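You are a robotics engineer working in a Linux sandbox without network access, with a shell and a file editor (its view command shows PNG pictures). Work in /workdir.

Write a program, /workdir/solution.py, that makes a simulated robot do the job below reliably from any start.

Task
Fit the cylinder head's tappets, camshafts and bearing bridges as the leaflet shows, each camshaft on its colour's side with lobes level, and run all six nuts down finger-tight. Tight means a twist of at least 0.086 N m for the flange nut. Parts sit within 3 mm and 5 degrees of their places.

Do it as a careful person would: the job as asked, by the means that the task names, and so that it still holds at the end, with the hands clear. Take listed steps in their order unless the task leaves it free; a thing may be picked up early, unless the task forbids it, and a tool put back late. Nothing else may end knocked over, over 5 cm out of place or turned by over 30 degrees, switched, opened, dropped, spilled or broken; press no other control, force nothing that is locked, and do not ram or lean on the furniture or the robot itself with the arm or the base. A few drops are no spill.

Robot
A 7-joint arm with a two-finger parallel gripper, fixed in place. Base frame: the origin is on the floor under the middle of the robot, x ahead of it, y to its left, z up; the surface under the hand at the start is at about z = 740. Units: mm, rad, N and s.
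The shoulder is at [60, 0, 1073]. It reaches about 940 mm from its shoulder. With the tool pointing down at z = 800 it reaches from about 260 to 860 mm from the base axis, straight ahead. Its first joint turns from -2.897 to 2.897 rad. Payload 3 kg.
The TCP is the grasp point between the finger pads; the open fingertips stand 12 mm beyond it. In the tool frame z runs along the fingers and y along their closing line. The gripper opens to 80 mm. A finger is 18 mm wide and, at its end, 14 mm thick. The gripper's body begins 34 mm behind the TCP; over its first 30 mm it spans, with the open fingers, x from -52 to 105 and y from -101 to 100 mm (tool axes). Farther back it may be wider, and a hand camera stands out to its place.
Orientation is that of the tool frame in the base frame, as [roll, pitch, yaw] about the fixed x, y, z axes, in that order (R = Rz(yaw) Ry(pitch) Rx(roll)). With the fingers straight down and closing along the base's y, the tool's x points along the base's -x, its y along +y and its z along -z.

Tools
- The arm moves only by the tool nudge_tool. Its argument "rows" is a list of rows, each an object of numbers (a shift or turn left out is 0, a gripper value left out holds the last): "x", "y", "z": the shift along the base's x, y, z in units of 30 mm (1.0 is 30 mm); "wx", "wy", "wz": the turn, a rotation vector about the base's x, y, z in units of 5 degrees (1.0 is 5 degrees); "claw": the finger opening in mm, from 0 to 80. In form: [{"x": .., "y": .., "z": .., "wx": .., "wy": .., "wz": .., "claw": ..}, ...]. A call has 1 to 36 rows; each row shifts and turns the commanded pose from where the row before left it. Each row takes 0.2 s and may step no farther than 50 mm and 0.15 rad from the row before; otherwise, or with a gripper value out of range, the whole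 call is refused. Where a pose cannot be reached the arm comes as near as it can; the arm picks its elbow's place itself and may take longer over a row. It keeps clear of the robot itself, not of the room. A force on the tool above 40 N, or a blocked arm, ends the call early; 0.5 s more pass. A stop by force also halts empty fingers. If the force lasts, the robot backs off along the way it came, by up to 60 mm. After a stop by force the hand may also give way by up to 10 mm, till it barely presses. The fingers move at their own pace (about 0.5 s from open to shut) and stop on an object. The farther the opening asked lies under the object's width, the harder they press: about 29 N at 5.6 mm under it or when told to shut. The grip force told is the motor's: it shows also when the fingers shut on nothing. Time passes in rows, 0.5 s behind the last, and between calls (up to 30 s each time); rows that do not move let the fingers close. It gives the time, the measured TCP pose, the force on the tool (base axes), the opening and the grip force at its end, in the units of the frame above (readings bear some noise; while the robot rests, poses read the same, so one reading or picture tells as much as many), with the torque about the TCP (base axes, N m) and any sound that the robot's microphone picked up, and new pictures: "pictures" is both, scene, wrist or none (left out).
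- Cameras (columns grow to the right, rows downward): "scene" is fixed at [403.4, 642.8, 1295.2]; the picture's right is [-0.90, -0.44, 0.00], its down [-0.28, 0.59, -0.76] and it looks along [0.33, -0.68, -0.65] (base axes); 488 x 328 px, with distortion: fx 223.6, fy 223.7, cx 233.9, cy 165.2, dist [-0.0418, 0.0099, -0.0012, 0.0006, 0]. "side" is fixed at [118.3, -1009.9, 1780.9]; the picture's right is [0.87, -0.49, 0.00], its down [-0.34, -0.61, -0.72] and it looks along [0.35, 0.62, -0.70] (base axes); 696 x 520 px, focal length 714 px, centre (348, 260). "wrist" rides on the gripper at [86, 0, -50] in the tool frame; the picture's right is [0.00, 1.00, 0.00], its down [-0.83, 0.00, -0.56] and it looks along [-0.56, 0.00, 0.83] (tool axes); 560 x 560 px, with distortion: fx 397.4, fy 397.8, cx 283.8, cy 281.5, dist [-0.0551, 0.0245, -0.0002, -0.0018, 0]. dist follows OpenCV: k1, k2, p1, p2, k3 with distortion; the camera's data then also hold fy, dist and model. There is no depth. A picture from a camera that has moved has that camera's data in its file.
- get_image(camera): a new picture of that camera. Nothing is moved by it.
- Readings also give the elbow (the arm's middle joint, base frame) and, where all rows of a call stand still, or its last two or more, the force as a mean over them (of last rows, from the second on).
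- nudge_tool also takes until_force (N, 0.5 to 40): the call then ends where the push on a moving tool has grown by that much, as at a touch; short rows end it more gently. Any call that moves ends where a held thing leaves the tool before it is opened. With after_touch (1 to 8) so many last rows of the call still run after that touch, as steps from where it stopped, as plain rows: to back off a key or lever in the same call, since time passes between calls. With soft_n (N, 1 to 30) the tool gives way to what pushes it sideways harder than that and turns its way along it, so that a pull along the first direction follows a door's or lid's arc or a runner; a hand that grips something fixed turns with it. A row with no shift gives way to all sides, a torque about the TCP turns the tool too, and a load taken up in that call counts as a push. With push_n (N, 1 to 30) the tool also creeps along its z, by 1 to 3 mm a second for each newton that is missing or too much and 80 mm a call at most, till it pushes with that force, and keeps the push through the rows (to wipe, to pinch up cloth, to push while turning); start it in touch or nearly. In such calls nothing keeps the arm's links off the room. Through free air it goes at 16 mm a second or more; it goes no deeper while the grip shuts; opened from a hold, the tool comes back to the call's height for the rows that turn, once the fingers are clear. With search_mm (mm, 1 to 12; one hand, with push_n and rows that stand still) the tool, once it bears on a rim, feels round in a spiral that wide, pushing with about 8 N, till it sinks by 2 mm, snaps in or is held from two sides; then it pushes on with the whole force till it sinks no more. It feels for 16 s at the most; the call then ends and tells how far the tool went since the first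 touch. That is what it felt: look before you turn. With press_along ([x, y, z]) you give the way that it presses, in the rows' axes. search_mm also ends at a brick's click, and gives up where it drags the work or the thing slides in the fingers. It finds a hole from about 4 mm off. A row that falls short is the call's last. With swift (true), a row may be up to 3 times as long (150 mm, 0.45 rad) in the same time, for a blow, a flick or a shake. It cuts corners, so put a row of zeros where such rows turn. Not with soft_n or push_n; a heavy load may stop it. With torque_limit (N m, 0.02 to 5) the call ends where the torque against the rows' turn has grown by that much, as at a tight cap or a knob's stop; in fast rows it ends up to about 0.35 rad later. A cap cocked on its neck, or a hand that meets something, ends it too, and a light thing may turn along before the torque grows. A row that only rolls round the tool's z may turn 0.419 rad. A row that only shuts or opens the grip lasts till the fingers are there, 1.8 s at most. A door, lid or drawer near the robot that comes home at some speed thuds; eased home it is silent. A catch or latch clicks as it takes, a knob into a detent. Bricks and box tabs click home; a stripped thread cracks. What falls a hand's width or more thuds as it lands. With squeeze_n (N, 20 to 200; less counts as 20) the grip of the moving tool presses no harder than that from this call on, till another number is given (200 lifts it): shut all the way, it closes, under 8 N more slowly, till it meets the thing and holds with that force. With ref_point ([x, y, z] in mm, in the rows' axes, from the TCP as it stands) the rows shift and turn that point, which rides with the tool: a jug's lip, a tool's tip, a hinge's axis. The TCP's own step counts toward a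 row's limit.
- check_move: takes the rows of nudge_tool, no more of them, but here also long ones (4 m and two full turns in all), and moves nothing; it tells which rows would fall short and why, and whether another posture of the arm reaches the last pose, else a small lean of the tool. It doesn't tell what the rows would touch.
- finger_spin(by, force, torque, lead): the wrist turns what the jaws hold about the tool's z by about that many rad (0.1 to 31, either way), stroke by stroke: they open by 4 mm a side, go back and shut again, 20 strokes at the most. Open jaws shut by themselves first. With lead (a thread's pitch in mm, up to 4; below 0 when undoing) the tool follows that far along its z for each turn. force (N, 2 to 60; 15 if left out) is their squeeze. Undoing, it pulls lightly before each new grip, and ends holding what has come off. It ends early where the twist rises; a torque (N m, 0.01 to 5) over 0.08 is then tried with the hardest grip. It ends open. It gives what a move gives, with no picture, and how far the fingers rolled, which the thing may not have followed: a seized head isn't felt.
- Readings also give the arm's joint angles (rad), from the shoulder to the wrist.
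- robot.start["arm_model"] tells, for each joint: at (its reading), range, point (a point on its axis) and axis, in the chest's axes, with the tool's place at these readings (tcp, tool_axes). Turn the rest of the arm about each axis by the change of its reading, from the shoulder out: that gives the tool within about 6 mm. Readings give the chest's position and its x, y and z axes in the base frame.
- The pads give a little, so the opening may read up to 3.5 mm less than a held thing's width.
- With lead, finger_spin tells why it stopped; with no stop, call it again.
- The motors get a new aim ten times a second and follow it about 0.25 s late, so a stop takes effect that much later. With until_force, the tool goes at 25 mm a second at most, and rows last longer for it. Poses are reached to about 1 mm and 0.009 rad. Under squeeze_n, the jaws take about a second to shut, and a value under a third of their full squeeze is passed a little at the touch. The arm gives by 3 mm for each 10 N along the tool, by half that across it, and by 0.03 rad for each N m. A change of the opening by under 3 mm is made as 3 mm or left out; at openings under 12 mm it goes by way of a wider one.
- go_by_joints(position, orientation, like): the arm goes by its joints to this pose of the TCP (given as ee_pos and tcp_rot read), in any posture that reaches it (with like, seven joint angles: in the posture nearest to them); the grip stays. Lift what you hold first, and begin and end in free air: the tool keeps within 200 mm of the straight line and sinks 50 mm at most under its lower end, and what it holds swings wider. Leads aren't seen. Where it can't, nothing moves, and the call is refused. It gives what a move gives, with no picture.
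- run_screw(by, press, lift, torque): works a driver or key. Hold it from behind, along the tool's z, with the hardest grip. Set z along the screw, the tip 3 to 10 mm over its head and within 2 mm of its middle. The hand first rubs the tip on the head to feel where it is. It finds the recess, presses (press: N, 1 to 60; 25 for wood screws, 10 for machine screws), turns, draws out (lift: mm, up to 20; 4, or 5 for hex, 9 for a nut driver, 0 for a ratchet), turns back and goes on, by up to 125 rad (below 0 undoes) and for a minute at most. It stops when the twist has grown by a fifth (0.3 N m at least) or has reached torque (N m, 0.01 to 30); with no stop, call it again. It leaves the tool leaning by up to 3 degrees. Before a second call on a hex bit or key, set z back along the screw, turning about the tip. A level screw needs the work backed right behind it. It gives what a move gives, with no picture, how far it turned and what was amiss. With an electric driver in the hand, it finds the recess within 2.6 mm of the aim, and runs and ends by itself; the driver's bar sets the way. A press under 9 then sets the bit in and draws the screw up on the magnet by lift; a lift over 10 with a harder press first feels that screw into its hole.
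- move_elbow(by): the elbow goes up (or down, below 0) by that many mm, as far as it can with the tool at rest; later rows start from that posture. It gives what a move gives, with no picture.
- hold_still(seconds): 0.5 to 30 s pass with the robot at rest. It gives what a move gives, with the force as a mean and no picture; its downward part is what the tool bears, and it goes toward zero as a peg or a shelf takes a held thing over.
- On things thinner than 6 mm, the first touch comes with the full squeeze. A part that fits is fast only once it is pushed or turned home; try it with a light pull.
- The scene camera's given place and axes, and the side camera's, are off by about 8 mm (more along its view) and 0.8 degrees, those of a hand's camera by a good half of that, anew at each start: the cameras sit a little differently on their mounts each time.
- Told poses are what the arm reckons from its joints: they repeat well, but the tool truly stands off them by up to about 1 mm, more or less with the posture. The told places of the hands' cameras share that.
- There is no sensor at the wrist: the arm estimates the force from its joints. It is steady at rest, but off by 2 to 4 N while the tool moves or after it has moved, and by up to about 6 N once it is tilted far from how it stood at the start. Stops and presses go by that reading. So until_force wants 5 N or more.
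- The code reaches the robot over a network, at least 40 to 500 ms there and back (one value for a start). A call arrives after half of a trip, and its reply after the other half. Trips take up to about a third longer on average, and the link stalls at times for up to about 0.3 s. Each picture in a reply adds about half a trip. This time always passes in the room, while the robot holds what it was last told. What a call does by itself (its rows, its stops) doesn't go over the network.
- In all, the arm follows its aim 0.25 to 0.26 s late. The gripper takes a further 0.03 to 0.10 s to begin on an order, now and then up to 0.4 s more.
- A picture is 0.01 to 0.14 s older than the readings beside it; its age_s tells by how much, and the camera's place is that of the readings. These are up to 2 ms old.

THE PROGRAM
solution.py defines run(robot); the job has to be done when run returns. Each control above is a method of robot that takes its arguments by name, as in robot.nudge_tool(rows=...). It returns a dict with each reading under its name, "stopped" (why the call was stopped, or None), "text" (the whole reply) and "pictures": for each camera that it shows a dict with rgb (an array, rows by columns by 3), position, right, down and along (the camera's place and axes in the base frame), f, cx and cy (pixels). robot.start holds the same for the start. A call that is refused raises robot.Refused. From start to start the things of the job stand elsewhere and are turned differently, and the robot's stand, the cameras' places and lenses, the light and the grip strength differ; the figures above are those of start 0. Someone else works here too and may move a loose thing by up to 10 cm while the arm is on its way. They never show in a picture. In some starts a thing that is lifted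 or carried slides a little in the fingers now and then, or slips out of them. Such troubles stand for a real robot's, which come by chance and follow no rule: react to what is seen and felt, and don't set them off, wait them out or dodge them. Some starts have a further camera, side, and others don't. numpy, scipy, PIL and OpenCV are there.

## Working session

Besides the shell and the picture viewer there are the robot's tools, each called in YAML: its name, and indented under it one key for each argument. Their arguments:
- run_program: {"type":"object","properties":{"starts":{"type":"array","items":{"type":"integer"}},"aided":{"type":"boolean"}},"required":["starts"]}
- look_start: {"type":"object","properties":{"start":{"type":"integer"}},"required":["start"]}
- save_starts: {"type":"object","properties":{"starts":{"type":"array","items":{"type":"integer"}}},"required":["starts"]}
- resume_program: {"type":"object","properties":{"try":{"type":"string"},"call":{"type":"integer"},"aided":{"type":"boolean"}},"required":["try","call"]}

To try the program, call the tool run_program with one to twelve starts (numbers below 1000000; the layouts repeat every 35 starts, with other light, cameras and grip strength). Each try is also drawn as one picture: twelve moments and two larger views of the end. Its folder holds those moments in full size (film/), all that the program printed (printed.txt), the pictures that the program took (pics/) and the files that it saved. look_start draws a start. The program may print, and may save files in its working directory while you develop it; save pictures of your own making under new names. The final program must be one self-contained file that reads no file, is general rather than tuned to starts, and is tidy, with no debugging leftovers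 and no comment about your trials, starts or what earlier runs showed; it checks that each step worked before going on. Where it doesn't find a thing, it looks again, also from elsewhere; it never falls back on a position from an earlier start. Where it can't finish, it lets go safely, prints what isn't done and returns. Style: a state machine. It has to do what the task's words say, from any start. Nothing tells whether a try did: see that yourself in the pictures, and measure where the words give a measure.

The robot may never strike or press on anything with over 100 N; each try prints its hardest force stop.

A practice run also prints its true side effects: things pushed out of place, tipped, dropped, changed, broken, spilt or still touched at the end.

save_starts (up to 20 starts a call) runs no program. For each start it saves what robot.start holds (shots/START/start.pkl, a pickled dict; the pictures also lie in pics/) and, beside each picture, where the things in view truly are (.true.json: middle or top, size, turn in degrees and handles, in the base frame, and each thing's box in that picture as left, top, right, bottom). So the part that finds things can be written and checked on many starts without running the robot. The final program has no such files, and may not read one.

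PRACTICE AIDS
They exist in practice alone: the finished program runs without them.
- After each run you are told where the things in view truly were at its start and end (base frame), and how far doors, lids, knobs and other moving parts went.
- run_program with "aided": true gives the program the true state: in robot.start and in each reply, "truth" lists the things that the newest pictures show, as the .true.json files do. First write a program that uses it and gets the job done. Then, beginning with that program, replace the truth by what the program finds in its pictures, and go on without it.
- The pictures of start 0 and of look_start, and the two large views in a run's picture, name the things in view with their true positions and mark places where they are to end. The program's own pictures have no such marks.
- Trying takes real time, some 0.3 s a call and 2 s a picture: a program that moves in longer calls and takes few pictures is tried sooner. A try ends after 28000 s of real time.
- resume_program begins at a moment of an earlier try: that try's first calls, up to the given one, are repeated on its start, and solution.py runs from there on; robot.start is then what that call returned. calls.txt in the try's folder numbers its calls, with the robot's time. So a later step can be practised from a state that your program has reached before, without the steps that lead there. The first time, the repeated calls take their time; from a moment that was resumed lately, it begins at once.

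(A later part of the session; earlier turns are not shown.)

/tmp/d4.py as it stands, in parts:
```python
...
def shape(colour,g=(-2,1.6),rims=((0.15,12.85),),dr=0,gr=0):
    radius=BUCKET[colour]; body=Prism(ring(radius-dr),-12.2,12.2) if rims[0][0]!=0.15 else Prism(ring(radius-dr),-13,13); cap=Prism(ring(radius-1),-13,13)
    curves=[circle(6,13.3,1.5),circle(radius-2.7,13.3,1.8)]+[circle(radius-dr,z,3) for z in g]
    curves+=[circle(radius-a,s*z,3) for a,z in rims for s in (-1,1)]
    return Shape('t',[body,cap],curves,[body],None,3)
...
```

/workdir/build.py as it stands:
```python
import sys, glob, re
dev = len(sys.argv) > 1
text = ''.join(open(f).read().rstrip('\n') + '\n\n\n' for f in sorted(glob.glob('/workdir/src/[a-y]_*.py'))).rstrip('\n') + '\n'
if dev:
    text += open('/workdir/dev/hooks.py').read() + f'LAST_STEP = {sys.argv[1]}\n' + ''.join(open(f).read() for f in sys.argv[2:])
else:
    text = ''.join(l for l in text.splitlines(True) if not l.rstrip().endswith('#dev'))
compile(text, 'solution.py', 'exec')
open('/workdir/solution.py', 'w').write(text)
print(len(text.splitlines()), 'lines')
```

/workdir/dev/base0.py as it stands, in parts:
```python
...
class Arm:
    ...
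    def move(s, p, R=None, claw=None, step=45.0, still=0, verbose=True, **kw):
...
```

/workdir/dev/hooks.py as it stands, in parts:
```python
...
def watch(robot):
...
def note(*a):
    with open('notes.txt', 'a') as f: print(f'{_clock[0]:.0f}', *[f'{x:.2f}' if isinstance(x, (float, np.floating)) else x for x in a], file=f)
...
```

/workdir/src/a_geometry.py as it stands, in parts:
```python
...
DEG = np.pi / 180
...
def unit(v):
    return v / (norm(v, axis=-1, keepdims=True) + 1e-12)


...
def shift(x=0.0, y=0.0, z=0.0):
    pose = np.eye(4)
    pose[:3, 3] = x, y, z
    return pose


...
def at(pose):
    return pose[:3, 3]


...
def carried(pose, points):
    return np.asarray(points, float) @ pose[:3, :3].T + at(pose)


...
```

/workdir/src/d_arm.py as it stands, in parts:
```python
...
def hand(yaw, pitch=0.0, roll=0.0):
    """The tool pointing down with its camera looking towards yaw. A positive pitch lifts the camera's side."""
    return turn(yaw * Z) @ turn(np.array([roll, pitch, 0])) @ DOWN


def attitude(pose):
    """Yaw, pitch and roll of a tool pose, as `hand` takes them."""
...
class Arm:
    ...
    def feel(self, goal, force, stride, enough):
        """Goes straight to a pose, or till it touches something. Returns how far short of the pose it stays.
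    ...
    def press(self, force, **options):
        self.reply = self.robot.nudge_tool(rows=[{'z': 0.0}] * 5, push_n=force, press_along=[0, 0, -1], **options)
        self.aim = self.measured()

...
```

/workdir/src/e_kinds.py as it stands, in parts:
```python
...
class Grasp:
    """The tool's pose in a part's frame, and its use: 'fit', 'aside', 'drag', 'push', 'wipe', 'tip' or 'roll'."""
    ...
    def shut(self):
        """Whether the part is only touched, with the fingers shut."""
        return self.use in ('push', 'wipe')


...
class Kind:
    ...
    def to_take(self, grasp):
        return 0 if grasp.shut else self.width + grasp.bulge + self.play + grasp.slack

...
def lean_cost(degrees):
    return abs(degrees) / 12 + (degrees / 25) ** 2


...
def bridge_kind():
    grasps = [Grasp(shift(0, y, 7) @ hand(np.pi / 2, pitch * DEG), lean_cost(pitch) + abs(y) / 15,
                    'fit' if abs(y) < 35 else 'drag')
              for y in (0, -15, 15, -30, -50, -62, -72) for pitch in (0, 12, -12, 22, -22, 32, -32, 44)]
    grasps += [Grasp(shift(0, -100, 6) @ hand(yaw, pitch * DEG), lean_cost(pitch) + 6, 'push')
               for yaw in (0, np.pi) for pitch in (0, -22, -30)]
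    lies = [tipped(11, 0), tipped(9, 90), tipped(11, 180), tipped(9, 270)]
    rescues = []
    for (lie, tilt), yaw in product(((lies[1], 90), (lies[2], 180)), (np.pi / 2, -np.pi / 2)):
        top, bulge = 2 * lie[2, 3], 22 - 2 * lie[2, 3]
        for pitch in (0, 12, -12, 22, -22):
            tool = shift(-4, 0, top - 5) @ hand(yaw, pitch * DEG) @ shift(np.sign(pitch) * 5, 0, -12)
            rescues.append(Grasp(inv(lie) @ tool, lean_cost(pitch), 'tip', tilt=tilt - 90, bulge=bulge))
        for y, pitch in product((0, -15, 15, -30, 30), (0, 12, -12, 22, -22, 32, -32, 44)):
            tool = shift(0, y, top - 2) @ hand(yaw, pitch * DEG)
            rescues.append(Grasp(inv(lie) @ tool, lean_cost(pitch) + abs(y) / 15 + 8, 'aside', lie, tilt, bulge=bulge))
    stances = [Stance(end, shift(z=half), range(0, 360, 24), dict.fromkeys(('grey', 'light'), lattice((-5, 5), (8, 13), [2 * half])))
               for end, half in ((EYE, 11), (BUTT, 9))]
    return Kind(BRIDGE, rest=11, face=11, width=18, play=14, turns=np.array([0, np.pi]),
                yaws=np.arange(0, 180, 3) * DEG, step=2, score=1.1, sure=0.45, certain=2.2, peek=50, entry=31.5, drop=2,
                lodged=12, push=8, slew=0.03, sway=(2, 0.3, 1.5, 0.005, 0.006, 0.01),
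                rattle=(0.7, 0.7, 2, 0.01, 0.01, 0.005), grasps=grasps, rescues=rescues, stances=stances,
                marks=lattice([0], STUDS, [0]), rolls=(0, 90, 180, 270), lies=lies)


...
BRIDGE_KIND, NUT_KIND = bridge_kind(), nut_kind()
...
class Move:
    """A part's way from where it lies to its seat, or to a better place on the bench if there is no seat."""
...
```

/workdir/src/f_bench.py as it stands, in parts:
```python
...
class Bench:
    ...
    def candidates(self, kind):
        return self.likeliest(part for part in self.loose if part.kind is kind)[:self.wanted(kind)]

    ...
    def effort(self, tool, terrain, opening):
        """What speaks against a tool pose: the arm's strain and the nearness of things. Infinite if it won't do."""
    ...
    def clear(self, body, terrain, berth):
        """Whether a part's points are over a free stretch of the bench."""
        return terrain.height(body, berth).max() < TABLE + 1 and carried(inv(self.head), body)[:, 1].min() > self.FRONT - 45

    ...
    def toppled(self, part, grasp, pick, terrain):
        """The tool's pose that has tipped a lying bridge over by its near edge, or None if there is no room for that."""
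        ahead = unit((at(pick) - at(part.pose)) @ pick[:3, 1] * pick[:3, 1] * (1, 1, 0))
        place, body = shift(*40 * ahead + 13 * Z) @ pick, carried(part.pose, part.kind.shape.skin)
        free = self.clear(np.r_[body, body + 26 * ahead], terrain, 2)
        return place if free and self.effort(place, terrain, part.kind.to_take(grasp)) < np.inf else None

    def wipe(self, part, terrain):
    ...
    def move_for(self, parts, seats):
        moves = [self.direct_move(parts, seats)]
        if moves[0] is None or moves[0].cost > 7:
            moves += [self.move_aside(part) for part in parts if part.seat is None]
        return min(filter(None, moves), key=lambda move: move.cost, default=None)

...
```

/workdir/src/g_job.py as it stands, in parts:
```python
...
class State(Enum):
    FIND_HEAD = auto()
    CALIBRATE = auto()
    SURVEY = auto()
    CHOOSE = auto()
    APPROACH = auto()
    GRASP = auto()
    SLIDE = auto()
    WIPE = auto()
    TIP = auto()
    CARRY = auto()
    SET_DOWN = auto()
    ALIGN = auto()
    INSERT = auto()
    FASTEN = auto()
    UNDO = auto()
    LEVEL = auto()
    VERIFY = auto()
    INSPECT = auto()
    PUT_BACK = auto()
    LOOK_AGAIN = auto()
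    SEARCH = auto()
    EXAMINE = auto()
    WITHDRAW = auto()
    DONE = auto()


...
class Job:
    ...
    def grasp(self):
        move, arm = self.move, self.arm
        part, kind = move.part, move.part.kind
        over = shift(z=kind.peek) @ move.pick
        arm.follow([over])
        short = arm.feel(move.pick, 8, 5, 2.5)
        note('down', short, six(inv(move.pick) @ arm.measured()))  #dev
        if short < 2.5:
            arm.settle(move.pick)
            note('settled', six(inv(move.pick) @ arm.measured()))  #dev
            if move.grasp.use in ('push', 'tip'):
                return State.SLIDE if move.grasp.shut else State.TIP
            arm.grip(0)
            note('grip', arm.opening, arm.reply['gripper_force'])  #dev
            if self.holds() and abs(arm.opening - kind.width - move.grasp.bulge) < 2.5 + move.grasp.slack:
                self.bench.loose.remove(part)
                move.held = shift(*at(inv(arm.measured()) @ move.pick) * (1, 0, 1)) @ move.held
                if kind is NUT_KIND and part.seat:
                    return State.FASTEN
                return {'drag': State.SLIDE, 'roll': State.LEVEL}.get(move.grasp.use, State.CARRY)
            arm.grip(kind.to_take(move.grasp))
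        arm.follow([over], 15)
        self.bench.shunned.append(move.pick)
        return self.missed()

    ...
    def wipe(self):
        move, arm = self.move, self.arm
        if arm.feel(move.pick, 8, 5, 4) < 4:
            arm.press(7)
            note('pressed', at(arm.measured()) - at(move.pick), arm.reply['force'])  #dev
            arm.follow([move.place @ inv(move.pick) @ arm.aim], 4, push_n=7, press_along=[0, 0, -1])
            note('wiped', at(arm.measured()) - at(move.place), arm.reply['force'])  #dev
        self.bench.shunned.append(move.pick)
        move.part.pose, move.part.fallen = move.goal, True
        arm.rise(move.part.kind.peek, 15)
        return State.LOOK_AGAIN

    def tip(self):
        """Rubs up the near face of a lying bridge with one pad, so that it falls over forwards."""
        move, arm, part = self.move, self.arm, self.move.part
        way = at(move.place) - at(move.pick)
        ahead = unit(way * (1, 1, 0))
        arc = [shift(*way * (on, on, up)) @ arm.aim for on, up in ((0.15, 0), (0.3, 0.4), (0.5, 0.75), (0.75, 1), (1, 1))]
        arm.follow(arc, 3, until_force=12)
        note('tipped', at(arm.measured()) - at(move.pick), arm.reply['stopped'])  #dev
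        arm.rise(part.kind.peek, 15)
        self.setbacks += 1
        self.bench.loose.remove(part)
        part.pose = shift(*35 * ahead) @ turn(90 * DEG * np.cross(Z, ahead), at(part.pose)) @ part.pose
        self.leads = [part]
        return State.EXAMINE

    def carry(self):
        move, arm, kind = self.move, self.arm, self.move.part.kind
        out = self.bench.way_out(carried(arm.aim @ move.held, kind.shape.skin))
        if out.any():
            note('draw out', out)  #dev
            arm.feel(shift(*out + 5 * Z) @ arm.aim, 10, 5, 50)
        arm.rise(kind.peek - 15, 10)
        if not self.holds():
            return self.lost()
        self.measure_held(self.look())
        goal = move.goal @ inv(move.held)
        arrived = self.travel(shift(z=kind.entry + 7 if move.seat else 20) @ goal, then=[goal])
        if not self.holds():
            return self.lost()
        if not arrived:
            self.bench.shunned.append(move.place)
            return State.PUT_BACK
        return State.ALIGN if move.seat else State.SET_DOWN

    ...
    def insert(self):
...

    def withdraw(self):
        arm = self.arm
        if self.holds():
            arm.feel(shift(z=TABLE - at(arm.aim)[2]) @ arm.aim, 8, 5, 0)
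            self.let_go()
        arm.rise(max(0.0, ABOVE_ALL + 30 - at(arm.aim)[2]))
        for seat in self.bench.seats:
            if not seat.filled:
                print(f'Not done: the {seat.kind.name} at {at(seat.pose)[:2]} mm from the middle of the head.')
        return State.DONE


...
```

```bash
cd /workdir && ./n 028_start430 1240 1700 230 | cut -c1-230 | head -120
```

```text
1257 examined q0.77 s3.11 [-243.2 73. -88.9] t1 | q0.14 s1.52 [-207.7 31. -88.6] t1
1257 # 0 examine
1257 # 1 examine
1257 # 2 examine
1257 move bridge [-243.2 73. -89. ] fit c2.3 [152.5 -0. -0. ] -> [-100. 0. 35.] [90. -0. 0.]
1274 peek q0.84 [0.6 -0.1 0.4][0. 0. -0.]
1274 # 3 peek
1278 down 0.00 [0.3 0.8 -0.7][-0.1 -0.2 -0.5]
1278 settled [0.5 -0.1 0.8][-0.1 -0.2 -0.5]
1279 grip 17.80 41.10
1281 held bridge q0.81 [-1.1 0.1 0.5][0. -0.1 0.3] w 17.80
1281 # 4 held
1283 STOP stopped in row 7: the held thing left the tool; the commanded pose is now the measured one [509.5, 534.5, 924.3] [-1.1, -2.3, -0.7]
1283 SOUND ['heard: thud']
1283 LOST bridge [-219.9 63.1 76.6]
1298 # 5 again
1298 # 6 again
1298 # 7 again
1298 have bridge 1 
1298 leads q0.59 s2.75 [-234. -51. -89.] t1 | q0.19 s1.92 [-234. -40. -84.] t92
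1339 examined q0.71 s2.94 [-234.3 -51.1 -88.6] t1 | q0.21 s1.48 [-217.3 15. -27.3] t91 | q0.10 s1.26 [-214.8 19.4 -12.3] t90
1339 # 8 examine
1339 # 9 examine
1339 # 10 examine
1364 head q0.58 [0.2 -0.4 -0.1][0. 0. -0.1]
1364 verify blue camshaft q0.66 [0.2 -0.2 -0.4][4.9 0.2 0.1] 
1364 # 11 verify
1366 head q0.57 [0. -0.4 0.1][0. 0. -0.]
1366 verify red camshaft q0.18 [-1.2 -0.2 2.9][-1.5 -0.1 0.1] 
1366 # 12 verify
1366 move blue camshaft [0.2 39.8 23.6] roll c2.5 [135.1 -0.2 -4.9] -> [0. 40. 24.] [-180. -0. 0.]
1368 peek q0.63 [-0.5 -0. -0.3][0.8 -0. 0.1]
1368 # 13 peek
1374 down 0.00 [0.5 0.2 0.1][-0.1 0.1 0.3]
1374 settled [0.5 0.2 0.1][-0.1 0.1 0.3]
1375 grip 21.60 41.20
1375 held blue camshaft q0.56 [-0.7 0.1 -0.6][0.7 0.2 0.2] w 21.60
1375 # 14 held
1375 level 6.40 
1380 head q0.55 [-0. -0.2 -0.2][0. 0. -0.]
1380 verify blue camshaft q0.63 [0.5 -0.1 -0.1][1.1 0. 0.1] 
1380 # 15 verify
1382 head q0.57 [-0.2 0.1 -0.2][0. 0. -0.]
1382 verify blue camshaft q0.63 [0.5 -0.1 0. ][0.2 -0.1 0.1] 
1382 # 16 verify
1384 head q0.63 [0.1 -0.2 -0. ][0. 0. -0.]
1384 verify red camshaft q0.21 [-1.3 0.1 -1.7][1.2 -0.7 0. ] 
1384 # 17 verify
1384 move bridge [-234.3 -51.1 -89. ] drag c10.4 [42.3 0. 0. ] -> aside 0.0 [-236.7 -101. -89. ] [87.2 0. 0. ]
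1390 peek q0.88 [0.1 0.7 0.9][0. 0. 0.]
1390 # 18 peek
1394 down 0.00 [-0.6 -0.9 -0.1][0.2 0.1 -0.2]
1395 settled [-0.2 -0.2 -0.5][0.2 0.1 -0.2]
1396 grip 17.80 41.30
1412 # 19 again
1412 # 20 again
1412 # 21 again
1412 leads 
1412 move bridge [-234.3 -99.8 -89. ] fit c4.0 [-137.4 -0. 0. ] -> [-100. 0. 35.] [90. -0. 0.]
1416 peek q0.73 [0.2 -0. 0.7][0. 0. 0.1]
1416 # 22 peek
1420 down 0.00 [0.2 1.6 -0.1][-0. -0. 0.1]
1421 settled [-0.1 0.7 -0.3][-0. -0. 0.1]
1422 grip 17.80 40.60
1424 held bridge q0.82 [0.6 0.3 0.1][0. 0. -0.1] w 17.80
1424 # 23 held
1431 held bridge q0.68 [0.6 0.2 0.2][0.1 0.1 -0. ] w 17.80
1431 # 24 held
1431 head q0.40 [-0.2 -0.2 -0. ][0. 0. -0.]
1431 align [0.1 2.4 0.5][0. -0.3 0.4] 2.40
1431 # 25 align
1432 held bridge q0.68 [0.6 0.1 0.2][0.1 0.2 -0. ] w 17.80
1432 # 26 held
1432 head q0.36 [-0. 0.1 -0.2][0. 0. -0.]
1432 align [-0.1 0. -0.2][-0.4 0.3 -0.1] 0.07
1432 # 27 align
1437 insert gap 22.83 [0.3 0.4 -22.8][-0.1 0.5 0.3] [-1.6, 1.2, 1.3]
1443 STOP stopped in row 5: it sank and bears again, or is held from two sides; the commanded pose is now the measured one [549.0, 407.2, 904.1] [0.0, -2.4, 0.7]
1443 search gap 21.93 [-0.4 1. -21.9][-0.1 0.2 1.6] stopped in row 5: it sank and bears again, or is held from two sides; the commanded pose is now the measured one
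1443 # 28 stuck
1444 held bridge q0.62 [0.1 0.1 -2.1][0.1 0.4 -0.3] w 17.80
1444 # 29 held
1444 head q0.31 [0. 0.1 -0.1][0. 0. 0.]
1444 align [0.9 0.7 2.2][0.2 0. -0.8] 1.15
1444 # 30 align
1446 held bridge q0.62 [0.2 0.2 -1.9][0.1 0.6 -0.4] w 17.80
1446 # 31 held
1446 head q0.33 [-0.1 -0.1 -0.3][0. 0. 0.]
1446 align [0. -0.2 -0.8][-0.5 -0.5 0.4] 0.17
1446 # 32 align
1447 held bridge q0.61 [0.2 0.2 -1.8][0.1 0.7 -0.4] w 17.80
1447 # 33 held
1447 head q0.32 [-0. -0. -0.2][0. 0. -0.]
1447 align [0.1 -0.3 0.4][0.1 0.1 -0.2] 0.30
1447 # 34 align
1452 insert gap 23.49 [-1.2 1. -23.5][-0.3 0.1 -0.2] [1.3, -1.5, -0.4]
1457 STOP stopped in row 5: it sank and bears again, or is held from two sides; the commanded pose is now the measured one [549.1, 407.2, 903.7] [2.1, 1.0, -0.3]
1457 search gap 23.49 [-1.2 1. -23.5][-0.6 -0. -0.4] stopped in row 5: it sank and bears again, or is held from two sides; the commanded pose is now the measured one
1457 # 35 stuck
1458 held bridge q0.61 [0.1 0.2 -1.9][0.1 0.8 -0.2] w 17.80
1458 # 36 held
1458 head q0.32 [-0.1 0. -0.2][0. 0. 0.]
1458 align [0.1 0.6 0.3][-0. 0.1 -0.4] 0.59
1458 # 37 align
1462 insert gap 23.71 [-1.3 0.6 -23.7][-0.2 0.1 0.2] [0.2, -1.8, 1.4]
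1468 STOP stopped in row 5: it sank and bears again, or is held from two sides; the commanded pose is now the measured one [548.8, 406.9, 904.1] [0.8, -0.5, -0.7]
1468 search gap 24.01 [-0.9 0.9 -24. ][0.1 -0. 0.8] stopped in row 5: it sank and bears again, or is held from two sides; the commanded pose is now the measured one
1468 # 38 stuck
1479 held bridge q0.73 [0. 0.1 -1.8][0.1 0.9 -0.2] w 17.80
1479 # 39 held
1483 set down [0.8 -0.4 -1.6][0.2 -0.1 0.2] [-1.5, -2.1, -0.8]
1498 examined q0.72 s2.95 [-234. -98.7 -88.6] t1
1498 # 40 examine
1498 # 41 examine
1498 # 42 examine
1498 move bridge [-234. -98.7 -89. ] fit c4.0 [42.3 -12. 0. ] -> [-100. 0. 35.] [90. -12. 0.]
1530 peek q0.91 [-0.3 -0.5 0.7][0. -0. -0.1]
1530 # 43 peek
1534 down 0.00 [0.5 -0.2 -0.2][-0.1 0.4 -0.1]
1534 settled [0.5 -0.2 -0.2][-0.1 0.4 -0.1]
```

```bash
cd /workdir && ./n 028_start430 1534 1700 200 | cut -c1-200 | grep -v '#' | head -50; ls runs/027_start430 runs/028_start430 | head -30; tail -5 runs/027_start430/printed.txt | cut -c1-300
```

```text
1534 down 0.00 [0.5 -0.2 -0.2][-0.1 0.4 -0.1]
1534 settled [0.5 -0.2 -0.2][-0.1 0.4 -0.1]
1536 grip 17.80 41.10
1537 held bridge q0.73 [0.2 0.2 0.7][-0. -0.3 0.2] w 17.80
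1541 held bridge q0.58 [-0.2 0.1 2.1][-0.1 -0.2 0.2] w 17.80
1541 head q0.31 [-0.3 0.1 0.3][0. 0. -0.]
1541 align [-0. 0.8 -1.3][0.1 -0.1 0. ] 0.81
1542 held bridge q0.68 [0.2 0.1 2.1][0. -0.3 0.2] w 17.80
1542 head q0.31 [-0.2 0.1 0.3][0. 0. -0.]
1542 align [-0.1 0.9 -0. ][-0. -0.1 -0. ] 0.90
1544 held bridge q0.67 [0.3 0.1 2.1][0.1 -0.3 0.2] w 17.80
1544 head q0.31 [-0.1 -0. 0.2][0. 0. -0.]
1544 align [-0.3 -0.2 0.6][-0. -0.1 0. ] 0.47
1548 insert gap 21.48 [-4.4 0.9 -21. ][0.1 0.1 0. ] [-1.2, -1.3, 1.1]
1566 search gap 20.48 [-4.6 0.4 -20. ][-1. 0.8 -1.3] None
1567 held bridge q0.40 [1.7 0.4 6.3][0.1 6.6 0.4] w 17.80
1567 head q0.24 [-0.1 -0.1 0.3][0. 0. -0.]
1567 align [-1.6 -1.1 -3. ][0.1 -0.2 0.6] 1.42
1568 held bridge q0.40 [-1.7 0.7 0.6][0. 0.3 -0.1] w 17.80
1568 head q0.30 [-0.2 0.1 0.2][0. 0. -0.]
1568 align [0.2 -0.9 0.1][0.1 0.4 -0.2] 0.92
1570 held bridge q0.36 [-1. 0.1 -0.6][0.1 0.1 0.6] w 17.80
1570 head q0.27 [-0.2 -0. 0.4][0. 0. -0.]
1570 align [-0.6 0.4 0.5][-0.1 -0.1 -0.2] 0.76
1571 held bridge q0.38 [-1.1 0.5 -0.7][0.1 -0.1 0.1] w 17.80
1571 head q0.32 [-0.1 -0.1 0.2][0. 0. -0.]
1571 align [0.2 0.4 -0.6][-0. -0.1 0.3] 0.50
1576 insert gap 20.85 [-4.7 0.6 -20.3][-0. 0.1 0.2] [1.6, -0.6, 1.6]
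1593 search gap 20.55 [-4.1 0.7 -20.1][-0.2 -0.4 -0.5] None
1594 held bridge q0.38 [0.2 0.2 4.7][0. 6.7 -0.1] w 17.80
1594 head q0.31 [-0.3 -0.1 0.4][0. 0. -0.]
1594 align [-1.3 0.9 -5.8][0. -0.2 -0.1] 0.88
1596 held bridge q0.38 [0.3 0.2 4.9][0. 6.6 -0.1] w 17.80
1596 head q0.35 [-0.3 0.1 0.4][0. 0. -0.]
1596 align [-4.9 0.5 1.3][-0.1 -0.3 -0.2] 5.12
1597 held bridge q0.37 [0.3 0.1 4.9][0.1 6.6 -0.1] w 17.80
1597 head q0.30 [-0.3 0.1 0.5][0. 0. -0.]
1597 align [0.3 -0.7 0.1][0.1 0. 0.1] 0.78
1598 held bridge q0.37 [0.3 0.2 5.1][0.1 6.8 -0.1] w 17.80
1598 head q0.32 [-0.3 -0. 0.3][0. 0. -0.]
1598 align [0.4 -0.5 0.2][0.1 -0. 0.1] 0.61
1604 insert gap 20.04 [-4.2 0.5 -19.6][0.1 0. 0.1] [-0.2, -1.0, 0.2]
1608 STOP stopped in row 5: it sank and bears again, or is held from two sides; the commanded pose is now the measured one [548.3, 406.0, 904.9] [-0.5, 0.0, -0.5]
1608 search gap 20.24 [-4.1 0.3 -19.8][0. -0.5 0.5] stopped in row 5: it sank and bears again, or is held from two sides; the commanded pose is now the measured one
1613 held bridge q0.43 [2.5 0.4 -0.5][0. 5.8 0.1] w 17.80
1618 set down [-0.8 -0.5 -1.9][-0.1 -0. 0.3] [0.4, -1.9, -2.2]
1633 examined q0.72 s2.97 [-232.7 -98.4 -88.8] t1 | q0.09 s1.40 [-243.5 -184.2 -43. ] t91 | q0.06 s1.35 [-246.1 -194.3 -31.7] t90
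runs/027_start430:
calls.txt
film
film.png
log.pkl
notes.txt
pics
printed.txt
solution.py

runs/028_start430:
calls.txt
film
film.png
log.pkl
notes.txt
pics
printed.txt
solution.py
Not done: the nut at [ 0. 69.] mm from the middle of the head.
Not done: the nut at [-100.  -69.] mm from the middle of the head.
Not done: the nut at [-100.   69.] mm from the middle of the head.
Not done: the nut at [100. -69.] mm from the middle of the head.
Not done: the nut at [100.  69.] mm from the middle of the head.
```

View /workdir/runs/028_start430/film.png

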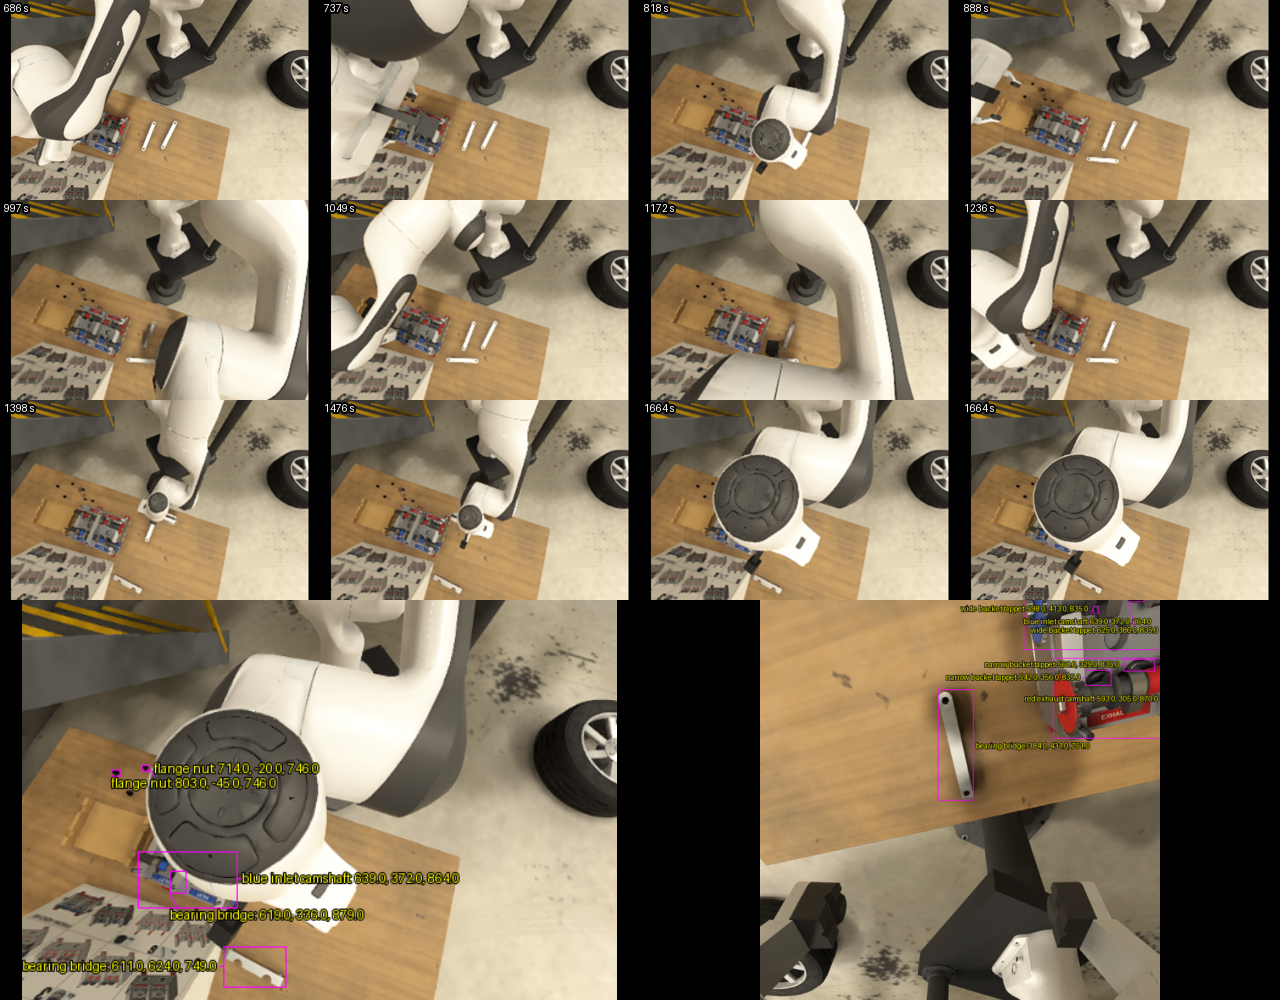

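```bash
cd /workdir && cat > dev/x_tip.py <<'E'

def wrong_tips(lie):
    top = 2 * lie[2, 3]
    return [Grasp(inv(lie) @ shift(-4, 0, top - 5) @ hand(yaw, pitch * DEG) @ shift(np.sign(pitch) * 5, 0, -12), lean_cost(pitch), 'tip', bulge=22 - top)
            for yaw in (np.pi / 2, -np.pi / 2) for pitch in (0, 12, -12, 22, -22)]
class Tipper(Job):
    plan = None
    def choose(self):
        b = self.bench; K = BRIDGE_KIND
        if self.plan is None: self.plan = [1, 2, 1]; self.left = 0; self.n = 0
        self.n += 1; self.setbacks = 0
        if self.n > 16: return State.WITHDRAW
        parts = b.candidates(K); fallen = [p for p in parts if p.fallen]
        note('bridges', [(at(inv(b.head) @ p.pose).round(), round(np.arccos(np.clip(p.pose[2, 2], -1, 1)) / DEG)) for p in parts])
        if len(parts) < 3: return State.SEARCH if self.searches < 1 else State.WITHDRAW
        if not fallen and not self.left:
            if not self.plan: return State.WITHDRAW
            self.left = self.plan.pop(0)
        if self.left:
            best = None
            for part in fallen or parts:
                terrain = b.terrain(but=part)
                for grasp in wrong_tips(K.lies[3] if fallen else K.lies[0]):
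                    cost, pick = b.pick(part, grasp, terrain)
                    if cost < np.inf and (place := b.toppled(part, grasp, pick, terrain)) is not None and (best is None or cost < best.cost):
                        best = Move(cost, part, grasp, pick, place)
            self.left -= 1
            if best is None: note('no wrong tip'); return State.CHOOSE
            self.move = best
        else:
            self.move = b.move_for(fallen, [s for s in b.seats if s.kind is K])
            if self.move is None or self.move.seat: note('NO RESCUE'); return State.WITHDRAW
        m = self.move; note('move', at(inv(b.head) @ m.part.pose), m.grasp.use, m.grasp.tilt, f'c{m.cost:.1f}', np.array(attitude(m.pick)) / DEG)
        return State.APPROACH
def run(robot):
    watch(robot)
    Tipper(robot).run()
E
python3 build.py 6 dev/x_tip.py
```

```text
2173 lines
```

run_program:
  starts: [0,10,19]

```text
start 0: the program ran to its end; ended at 235 s after 110 calls; force stops 0; side effects: none; picture: runs/029_start0/film.png
truly, at the start (base frame, mm): blue inlet camshaft middle [601.0, -407.0, 781.0], turned -78.0 degrees; wide bucket tappet middle [521.0, 308.0, 753.0], turned -87.0 degrees; wide bucket tappet middle [619.0, 159.0, 753.0], turned -91.0 degrees; wide bucket tappet middle [665.0, 240.0, 753.0], turned -89.0 degrees; wide bucket tappet middle [703.0, 45.0, 753.0], turned -86.0 degrees; red exhaust camshaft middle [674.0, -393.0, 781.0], turned -78.0 degrees; narrow bucket tappet middle [611.0, 221.0, 753.0], turned -95.0 degrees; narrow bucket tappet middle [653.0, 79.0, 753.0], turned -75.0 degrees; narrow bucket tappet middle [617.0, 302.0, 753.0], turned -92.0 degrees; narrow bucket tappet middle [721.0, 177.0, 753.0], turned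 -94.0 degrees; bearing bridge middle [492.0, 245.0, 751.0], turned -75.0 degrees; bearing bridge middle [439.0, 183.0, 751.0], turned -94.0 degrees; bearing bridge middle [492.0, 110.0, 751.0], turned -68.0 degrees; flange nut middle [378.0, -260.0, 746.0], turned -85.0 degrees; flange nut middle [520.0, -257.0, 746.0], turned -87.0 degrees; flange nut middle [460.0, -312.0, 746.0], turned -55.0 degrees
truly, at the end (base frame, mm): blue inlet camshaft middle [601.0, -407.0, 781.0], turned -78.0 degrees; wide bucket tappet middle [521.0, 308.0, 753.0], turned -87.0 degrees; wide bucket tappet middle [619.0, 159.0, 753.0], turned -91.0 degrees; wide bucket tappet middle [665.0, 240.0, 753.0], turned -89.0 degrees; wide bucket tappet middle [703.0, 45.0, 753.0], turned -86.0 degrees; red exhaust camshaft middle [674.0, -393.0, 781.0], turned -78.0 degrees; narrow bucket tappet middle [611.0, 221.0, 753.0], turned -95.0 degrees; narrow bucket tappet middle [653.0, 79.0, 753.0], turned -75.0 degrees; narrow bucket tappet middle [617.0, 302.0, 753.0], turned -92.0 degrees; narrow bucket tappet middle [721.0, 177.0, 753.0], turned -94.0 degrees; bearing bridge middle [492.0, 245.0, 751.0], turned -75.0 degrees; bearing bridge middle [438.0, 164.0, 751.0], turned -94.0 degrees; bearing bridge middle [492.0, 110.0, 751.0], turned -68.0 degrees; flange nut middle [378.0, -260.0, 746.0], turned -85.0 degrees; flange nut middle [520.0, -257.0, 746.0], turned -87.0 degrees; flange nut middle [460.0, -312.0, 746.0], turned -55.0 degrees
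Not done: the blue tappet at [-69.  40.] mm from the middle of the head.
Not done: the blue tappet at [-31.  40.] mm from the middle of the head.
Not done: the blue tappet at [31. 40.] mm from the middle of the head.
Not done: the blue tappet at [69. 40.] mm from the middle of the head.
Not done: the red tappet at [-69. -40.] mm from the middle of the head.
Not done: the red tappet at [-31. -40.] mm from the middle of the head.
Not done: the red tappet at [ 31. -40.] mm from the middle of the head.
Not done: the red tappet at [ 69. -40.] mm from the middle of the head.
Not done: the blue camshaft at [ 0. 40.] mm from the middle of the head.
Not done: the red camshaft at [  0. -40.] mm from the middle of the head.
Not done: the bridge at [-100.    0.] mm from the middle of the head.
Not done: the bridge at [0. 0.] mm from the middle of the head.
Not done: the bridge at [100.   0.] mm from the middle of the head.
Not done: the nut at [  0. -69.] mm from the middle of the head.
Not done: the nut at [ 0. 69.] mm from the middle of the head.
Not done: the nut at [-100.  -69.] mm from the middle of the head.
Not done: the nut at [-100.   69.] mm from the middle of the head.
Not done: the nut at [100. -69.] mm from the middle of the head.
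Not done: the nut at [100.  69.] mm from the middle of the head.

start 10: the program ran to its end; ended at 208 s after 105 calls; force stops 0; side effects: none; picture: runs/029_start10/film.png
truly, at the start (base frame, mm): blue inlet camshaft middle [797.0, 132.0, 781.0], turned -45.0 degrees; wide bucket tappet middle [491.0, 686.0, 753.0], turned -47.0 degrees; wide bucket tappet middle [441.0, 495.0, 753.0], turned -44.0 degrees; wide bucket tappet middle [543.0, 725.0, 753.0], turned -37.0 degrees; wide bucket tappet middle [585.0, 592.0, 753.0], turned -56.0 degrees; red exhaust camshaft middle [850.0, 184.0, 781.0], turned -45.0 degrees; narrow bucket tappet middle [443.0, 632.0, 753.0], turned -35.0 degrees; narrow bucket tappet middle [524.0, 476.0, 753.0], turned -54.0 degrees; narrow bucket tappet middle [376.0, 621.0, 753.0], turned -66.0 degrees; narrow bucket tappet middle [552.0, 520.0, 753.0], turned -76.0 degrees; bearing bridge middle [299.0, 514.0, 751.0], turned -44.0 degrees; bearing bridge middle [323.0, 447.0, 751.0], turned -46.0 degrees; bearing bridge middle [442.0, 378.0, 751.0], turned -58.0 degrees; flange nut middle [664.0, 46.0, 746.0], turned -14.0 degrees; flange nut middle [714.0, -20.0, 746.0], turned -47.0 degrees; flange nut middle [803.0, -45.0, 746.0], turned -61.0 degrees
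truly, at the end (base frame, mm): blue inlet camshaft middle [797.0, 132.0, 781.0], turned -45.0 degrees; wide bucket tappet middle [491.0, 686.0, 753.0], turned -47.0 degrees; wide bucket tappet middle [441.0, 495.0, 753.0], turned -44.0 degrees; wide bucket tappet middle [543.0, 725.0, 753.0], turned -37.0 degrees; wide bucket tappet middle [585.0, 592.0, 753.0], turned -56.0 degrees; red exhaust camshaft middle [850.0, 184.0, 781.0], turned -45.0 degrees; narrow bucket tappet middle [443.0, 632.0, 753.0], turned -35.0 degrees; narrow bucket tappet middle [524.0, 476.0, 753.0], turned -54.0 degrees; narrow bucket tappet middle [376.0, 621.0, 753.0], turned -66.0 degrees; narrow bucket tappet middle [552.0, 520.0, 753.0], turned -76.0 degrees; bearing bridge middle [271.0, 540.0, 751.0], turned -42.0 degrees; bearing bridge middle [323.0, 447.0, 751.0], turned -46.0 degrees; bearing bridge middle [442.0, 378.0, 751.0], turned -58.0 degrees; flange nut middle [664.0, 46.0, 746.0], turned -14.0 degrees; flange nut middle [714.0, -20.0, 746.0], turned -47.0 degrees; flange nut middle [803.0, -45.0, 746.0], turned -61.0 degrees
Not done: the blue tappet at [-69.  40.] mm from the middle of the head.
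Not done: the blue tappet at [-31.  40.] mm from the middle of the head.
Not done: the blue tappet at [31. 40.] mm from the middle of the head.
Not done: the blue tappet at [69. 40.] mm from the middle of the head.
Not done: the red tappet at [-69. -40.] mm from the middle of the head.
Not done: the red tappet at [-31. -40.] mm from the middle of the head.
Not done: the red tappet at [ 31. -40.] mm from the middle of the head.
Not done: the red tappet at [ 69. -40.] mm from the middle of the head.
Not done: the blue camshaft at [ 0. 40.] mm from the middle of the head.
Not done: the red camshaft at [  0. -40.] mm from the middle of the head.
Not done: the bridge at [-100.    0.] mm from the middle of the head.
Not done: the bridge at [0. 0.] mm from the middle of the head.
Not done: the bridge at [100.   0.] mm from the middle of the head.
Not done: the nut at [  0. -69.] mm from the middle of the head.
Not done: the nut at [ 0. 69.] mm from the middle of the head.
Not done: the nut at [-100.  -69.] mm from the middle of the head.
Not done: the nut at [-100.   69.] mm from the middle of the head.
Not done: the nut at [100. -69.] mm from the middle of the head.
Not done: the nut at [100.  69.] mm from the middle of the head.

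start 19: the program ran to its end; ended at 237 s after 106 calls; force stops 0; side effects: none; picture: runs/029_start19/film.png
truly, at the start (base frame, mm): blue inlet camshaft middle [467.0, -38.0, 781.0], turned -80.0 degrees; wide bucket tappet middle [382.0, 665.0, 753.0], turned -80.0 degrees; wide bucket tappet middle [484.0, 509.0, 753.0], turned -94.0 degrees; wide bucket tappet middle [608.0, 515.0, 753.0], turned -69.0 degrees; wide bucket tappet middle [548.0, 447.0, 753.0], turned -122.0 degrees; red exhaust camshaft middle [540.0, -26.0, 781.0], turned -80.0 degrees; narrow bucket tappet middle [345.0, 467.0, 753.0], turned -94.0 degrees; narrow bucket tappet middle [398.0, 477.0, 753.0], turned -84.0 degrees; narrow bucket tappet middle [502.0, 701.0, 753.0], turned -64.0 degrees; narrow bucket tappet middle [513.0, 566.0, 753.0], turned -65.0 degrees; bearing bridge middle [334.0, 583.0, 751.0], turned -90.0 degrees; bearing bridge middle [334.0, 530.0, 751.0], turned -83.0 degrees; bearing bridge middle [392.0, 397.0, 751.0], turned -94.0 degrees; flange nut middle [289.0, 96.0, 746.0], turned -74.0 degrees; flange nut middle [297.0, 30.0, 746.0], turned -76.0 degrees; flange nut middle [295.0, -103.0, 746.0], turned -113.0 degrees
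truly, at the end (base frame, mm): blue inlet camshaft middle [467.0, -38.0, 781.0], turned -80.0 degrees; wide bucket tappet middle [382.0, 665.0, 753.0], turned -80.0 degrees; wide bucket tappet middle [484.0, 509.0, 753.0], turned -94.0 degrees; wide bucket tappet middle [608.0, 515.0, 753.0], turned -69.0 degrees; wide bucket tappet middle [548.0, 447.0, 753.0], turned -122.0 degrees; red exhaust camshaft middle [540.0, -26.0, 781.0], turned -80.0 degrees; narrow bucket tappet middle [346.0, 463.0, 753.0], turned -92.0 degrees; narrow bucket tappet middle [398.0, 477.0, 753.0], turned -84.0 degrees; narrow bucket tappet middle [502.0, 701.0, 753.0], turned -64.0 degrees; narrow bucket tappet middle [513.0, 566.0, 753.0], turned -65.0 degrees; bearing bridge middle [335.0, 610.0, 751.0], turned -90.0 degrees; bearing bridge middle [336.0, 521.0, 751.0], turned -83.0 degrees; bearing bridge middle [392.0, 397.0, 751.0], turned -94.0 degrees; flange nut middle [289.0, 96.0, 746.0], turned -74.0 degrees; flange nut middle [297.0, 30.0, 746.0], turned -76.0 degrees; flange nut middle [295.0, -103.0, 746.0], turned -113.0 degrees
Not done: the blue tappet at [-69.  40.] mm from the middle of the head.
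Not done: the blue tappet at [-31.  40.] mm from the middle of the head.
Not done: the blue tappet at [31. 40.] mm from the middle of the head.
Not done: the blue tappet at [69. 40.] mm from the middle of the head.
Not done: the red tappet at [-69. -40.] mm from the middle of the head.
Not done: the red tappet at [-31. -40.] mm from the middle of the head.
Not done: the red tappet at [ 31. -40.] mm from the middle of the head.
Not done: the red tappet at [ 69. -40.] mm from the middle of the head.
Not done: the blue camshaft at [ 0. 40.] mm from the middle of the head.
Not done: the red camshaft at [  0. -40.] mm from the middle of the head.
Not done: the bridge at [-100.    0.] mm from the middle of the head.
Not done: the bridge at [0. 0.] mm from the middle of the head.
Not done: the bridge at [100.   0.] mm from the middle of the head.
Not done: the nut at [  0. -69.] mm from the middle of the head.
Not done: the nut at [ 0. 69.] mm from the middle of the head.
Not done: the nut at [-100.  -69.] mm from the middle of the head.
Not done: the nut at [-100.   69.] mm from the middle of the head.
Not done: the nut at [100. -69.] mm from the middle of the head.
Not done: the nut at [100.  69.] mm from the middle of the head.
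```

```bash
cd /workdir && for s in 0 10 19; do ./n 029_start$s 60 400 200 | cut -c1-200 | grep -E 'move|tipped|examined|RESCUE|wrong|STOP|SOUND|down'; echo; done
```

```text
62 move [-283.2 -136.1 -89. ] tip 0.00 c0.9 [176.5 -0. 0. ]
99 down 0.00 [0.1 1.1 -0.4][-0.1 0.2 0. ]
104 tipped [-1.5 -39.3 12.9] None
116 examined q0.92 s3.42 [-273.3 -136.4 -88.4] t1 | q0.20 s1.84 [-311.1 -144.5 -88.7] t0
116 move [-273.3 -136.4 -89. ] tip 0.00 c0.7 [-3.7 -0. 0. ]
134 down 0.00 [-1.4 -1.4 -1. ][-0.2 0.2 -0. ]
139 tipped [-2.1 -40.6 12.7] None
156 examined q0.94 s3.45 [-264.5 -136.7 -88.7] t1 | q0.20 s1.69 [-253.2 -148.3 -87.8] t1
156 move [-264.5 -136.7 -89. ] tip 0.00 c0.5 [176.3 0. -0. ]
173 down 0.00 [-0.1 -0.1 -0.7][-0.4 0.1 0.2]
177 tipped [2.3 40.2 13.5] None
189 examined q0.87 s3.33 [-272.3 -136.3 -88.4] t1 | q0.19 s1.79 [-310.9 -144.9 -89.3] t0
189 move [-272.3 -136.3 -89. ] tip 0.00 c0.6 [-3.8 0. 0. ]
204 down 0.00 [-0.6 0.9 -1. ][-0.2 -0. 0.2]
209 tipped [-3. -40.6 12.9] None
222 examined q0.95 s3.49 [-264. -137.2 -88.4] t1 | q0.18 s1.61 [-253.8 -148.3 -86.7] t2

90 down 0.00 [-1.1 -0.8 -0.3][0.1 0. 0.1]
94 tipped [-28.1 28.5 12.1] None
107 examined q0.79 s3.18 [-362.6 -99.9 -88.7] t1 | q0.20 s1.86 [-321.1 -112.1 -89.5] t0
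107 move [-362.6 -99.9 -89. ] tip 0.00 c0.7 [46.7 -0. 0. ]
120 down 0.00 [0.7 0.1 -1.1][-0.1 0.2 -0.1]
125 tipped [-30.1 28.3 12.6] None
137 examined q0.73 s3.04 [-371.9 -100.9 -88.7] t1 | q0.19 s1.85 [-328.4 -116. -90. ] t1
137 move [-371.9 -100.9 -89. ] tip 0.00 c0.5 [-132.8 -0. -0. ]
150 down 0.00 [-1. -0.2 -1.5][-0.2 0. -0.1]
155 tipped [-30.1 27.4 13. ] None
168 examined q0.81 s3.19 [-382.6 -101.3 -89.1] t1 | q0.16 s1.34 [-324.3 -128.9 -91.5] t2
168 move [-382.6 -101.3 -89. ] tip 0.00 c0.7 [47.9 -0. 0. ]
182 down 0.00 [1.6 1.1 -2.2][0.1 -0.2 -0.2]
187 tipped [-30.2 27. 12.5] None
199 examined q0.74 s3.07 [-390.3 -101.6 -88.6] t1 | q0.20 s1.58 [-340. -118.3 -84.8] t3 | q0.07 s1.31 [-350.4 -126.8 -86.4] t3

96 down 0.00 [-0.6 0.2 0.1][-0. 0.1 0.1]
100 tipped [-0.7 39.5 12.3] None
120 examined q0.62 s2.86 [-343. -90.9 -88.7] t1
120 move [-343. -90.9 -89. ] tip 0.00 c0.5 [0.1 -0. 0. ]
135 down 0.00 [-0.4 -0.5 -0.2][-0.2 0.2 -0.1]
139 tipped [1. 39.7 12.6] None
152 examined q0.71 s3.01 [-351.5 -90.8 -88.6] t1
152 move [-280.1 -91.1 -89. ] tip 0.00 c0.6 [-173.3 -0. 0. ]
167 down 0.00 [0.7 0.6 -0.3][0.2 0.1 -0.3]
173 tipped [4.5 -40.2 13.2] None
187 examined q0.65 s2.84 [-272.1 -89.3 -88.8] t2
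187 move [-351.5 -90.8 -89. ] tip 0.00 c0.5 [0. 0. 0.]
208 down 0.00 [0.5 -1.6 -0.9][0. 0. 0.1]
213 tipped [-0.3 40.2 13.5] None
227 examined q0.63 s2.87 [-360.8 -90.7 -88. ] t1 | q0.15 s1.64 [-318.2 -78.6 -89.6] t0
```

```bash
cd /workdir && python3 - <<'E'
import sys,re; sys.path.insert(0,'dev'); from ed import sub
sub('e_kinds.py', """return self.use in ('push', 'wipe')""", """return self.use in ('push', 'wipe', 'tip')""")
sub('e_kinds.py', """    for (lie, tilt), yaw in product(((lies[1], 90), (lies[2], 180)), (np.pi / 2, -np.pi / 2)):
        top, bulge = 2 * lie[2, 3], 22 - 2 * lie[2, 3]
        for pitch in (0, 12, -12, 22, -22):
            tool = shift(-4, 0, top - 5) @ hand(yaw, pitch * DEG) @ shift(np.sign(pitch) * 5, 0, -12)
            rescues.append(Grasp(inv(lie) @ tool, lean_cost(pitch), 'tip', tilt=tilt - 90, bulge=bulge))
        for y, pitch in product((0, -15, 15, -30, 30), (0, 12, -12, 22, -22, 32, -32, 44)):
            tool = shift(0, y, top - 2) @ hand(yaw, pitch * DEG)
            rescues.append(Grasp(inv(lie) @ tool, lean_cost(pitch) + abs(y) / 15 + 8, 'aside', lie, tilt, bulge=bulge))
""", """    for lie, tilt, width, top in ((lies[1], 90, 22, 18), (lies[2], 180, 18, 22)):
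        for yaw, pitch in ((0, -12), (np.pi, 12)):    # the fingertips' ends bear on one upper edge
            tool = shift(-width / 2, 0, top + 1) @ hand(yaw, pitch * DEG) @ shift(-5 * np.sign(pitch), 0, -12)
            rescues.append(Grasp(inv(lie) @ tool, 0, 'tip', tilt=tilt - 90))
        for y, yaw, pitch in product((0, -15, 15, -30, 30), (90, -90), (0, 12, -12, 22, -22, 32, -32, 44)):
            tool = shift(0, y, top - 2) @ hand(yaw * DEG, pitch * DEG)
            rescues.append(Grasp(inv(lie) @ tool, lean_cost(pitch) + abs(y) / 15 + 8, 'aside', lie, tilt, bulge=width - 18))
""")
sub('f_bench.py', '''        """The tool's pose that has tipped a lying bridge over by its near edge, or None if there is no room for that."""
        ahead = unit((at(pick) - at(part.pose)) @ pick[:3, 1] * pick[:3, 1] * (1, 1, 0))
        place, body = shift(*40 * ahead + 13 * Z) @ pick, carried(part.pose, part.kind.shape.skin)
        free = self.clear(np.r_[body, body + 26 * ahead], terrain, 2)
        return place if free and self.effort(place, terrain, part.kind.to_take(grasp)) < np.inf else None
''', '''        """The tool's pose that has drawn a lying bridge over by its upper edge, or None if there is no room for that."""
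        way = 26 * unit(pick[:3, 2] * (-1, -1, 0))
        body = carried(part.pose, part.kind.shape.skin)
        free = self.clear(np.r_[body, body + way], terrain, 2) and self.effort(shift(*way - 14 * Z) @ pick, terrain, 0) < np.inf
        return shift(*way) @ pick if free else None
''')
sub('g_job.py', """    TIP = auto()
""", "")
sub('g_job.py', """            if move.grasp.use in ('push', 'tip'):
                return State.SLIDE if move.grasp.shut else State.TIP
""", """            if move.grasp.shut:
                return State.SLIDE if move.grasp.use == 'push' else State.WIPE
""")
s=open('src/g_job.py').read()
i=s.index('    def tip(self):'); j=s.index('    def carry(self):')
open('src/g_job.py','w').write(s[:i]+s[j:])
sub('g_job.py', """        move, arm = self.move, self.arm
        if arm.feel(move.pick, 8, 5, 4) < 4:
            arm.press(7)
""", """        \"\"\"Bears on a part with the fingertips and draws them along: a small part follows, and a bridge tips over.\"\"\"
        move, arm = self.move, self.arm
        force, stride = (14, 2) if move.grasp.use == 'tip' else (7, 4)
        if arm.feel(move.pick, 8, 5, 4) < 4:
            arm.press(force)
""")
sub('g_job.py', """@ arm.aim], 4, push_n=7, press_along""", """@ arm.aim], stride, push_n=force, press_along""")
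s=open('dev/x_tip.py').read()
i=s.index('def wrong_tips'); j=s.index('class Tipper')
s=s[:i]+'''def wrong_tips(lie):
    top = 2 * lie[2, 3]; width = 40 - top
    return [Grasp(inv(lie) @ shift(-width / 2, 0, top + 1) @ hand(yaw, pitch * DEG) @ shift(-5 * np.sign(pitch), 0, -12), 0, 'tip') for yaw, pitch in ((0, -12), (np.pi, 12))]
'''+s[j:]
s=s.replace("def run(robot):","""    def withdraw(self):
        self.bench.seats = []
        return super().withdraw()
def run(robot):""")
open('dev/x_tip.py','w').write(s)
E
python3 build.py 6 dev/x_tip.py
```

```text
2160 lines
```

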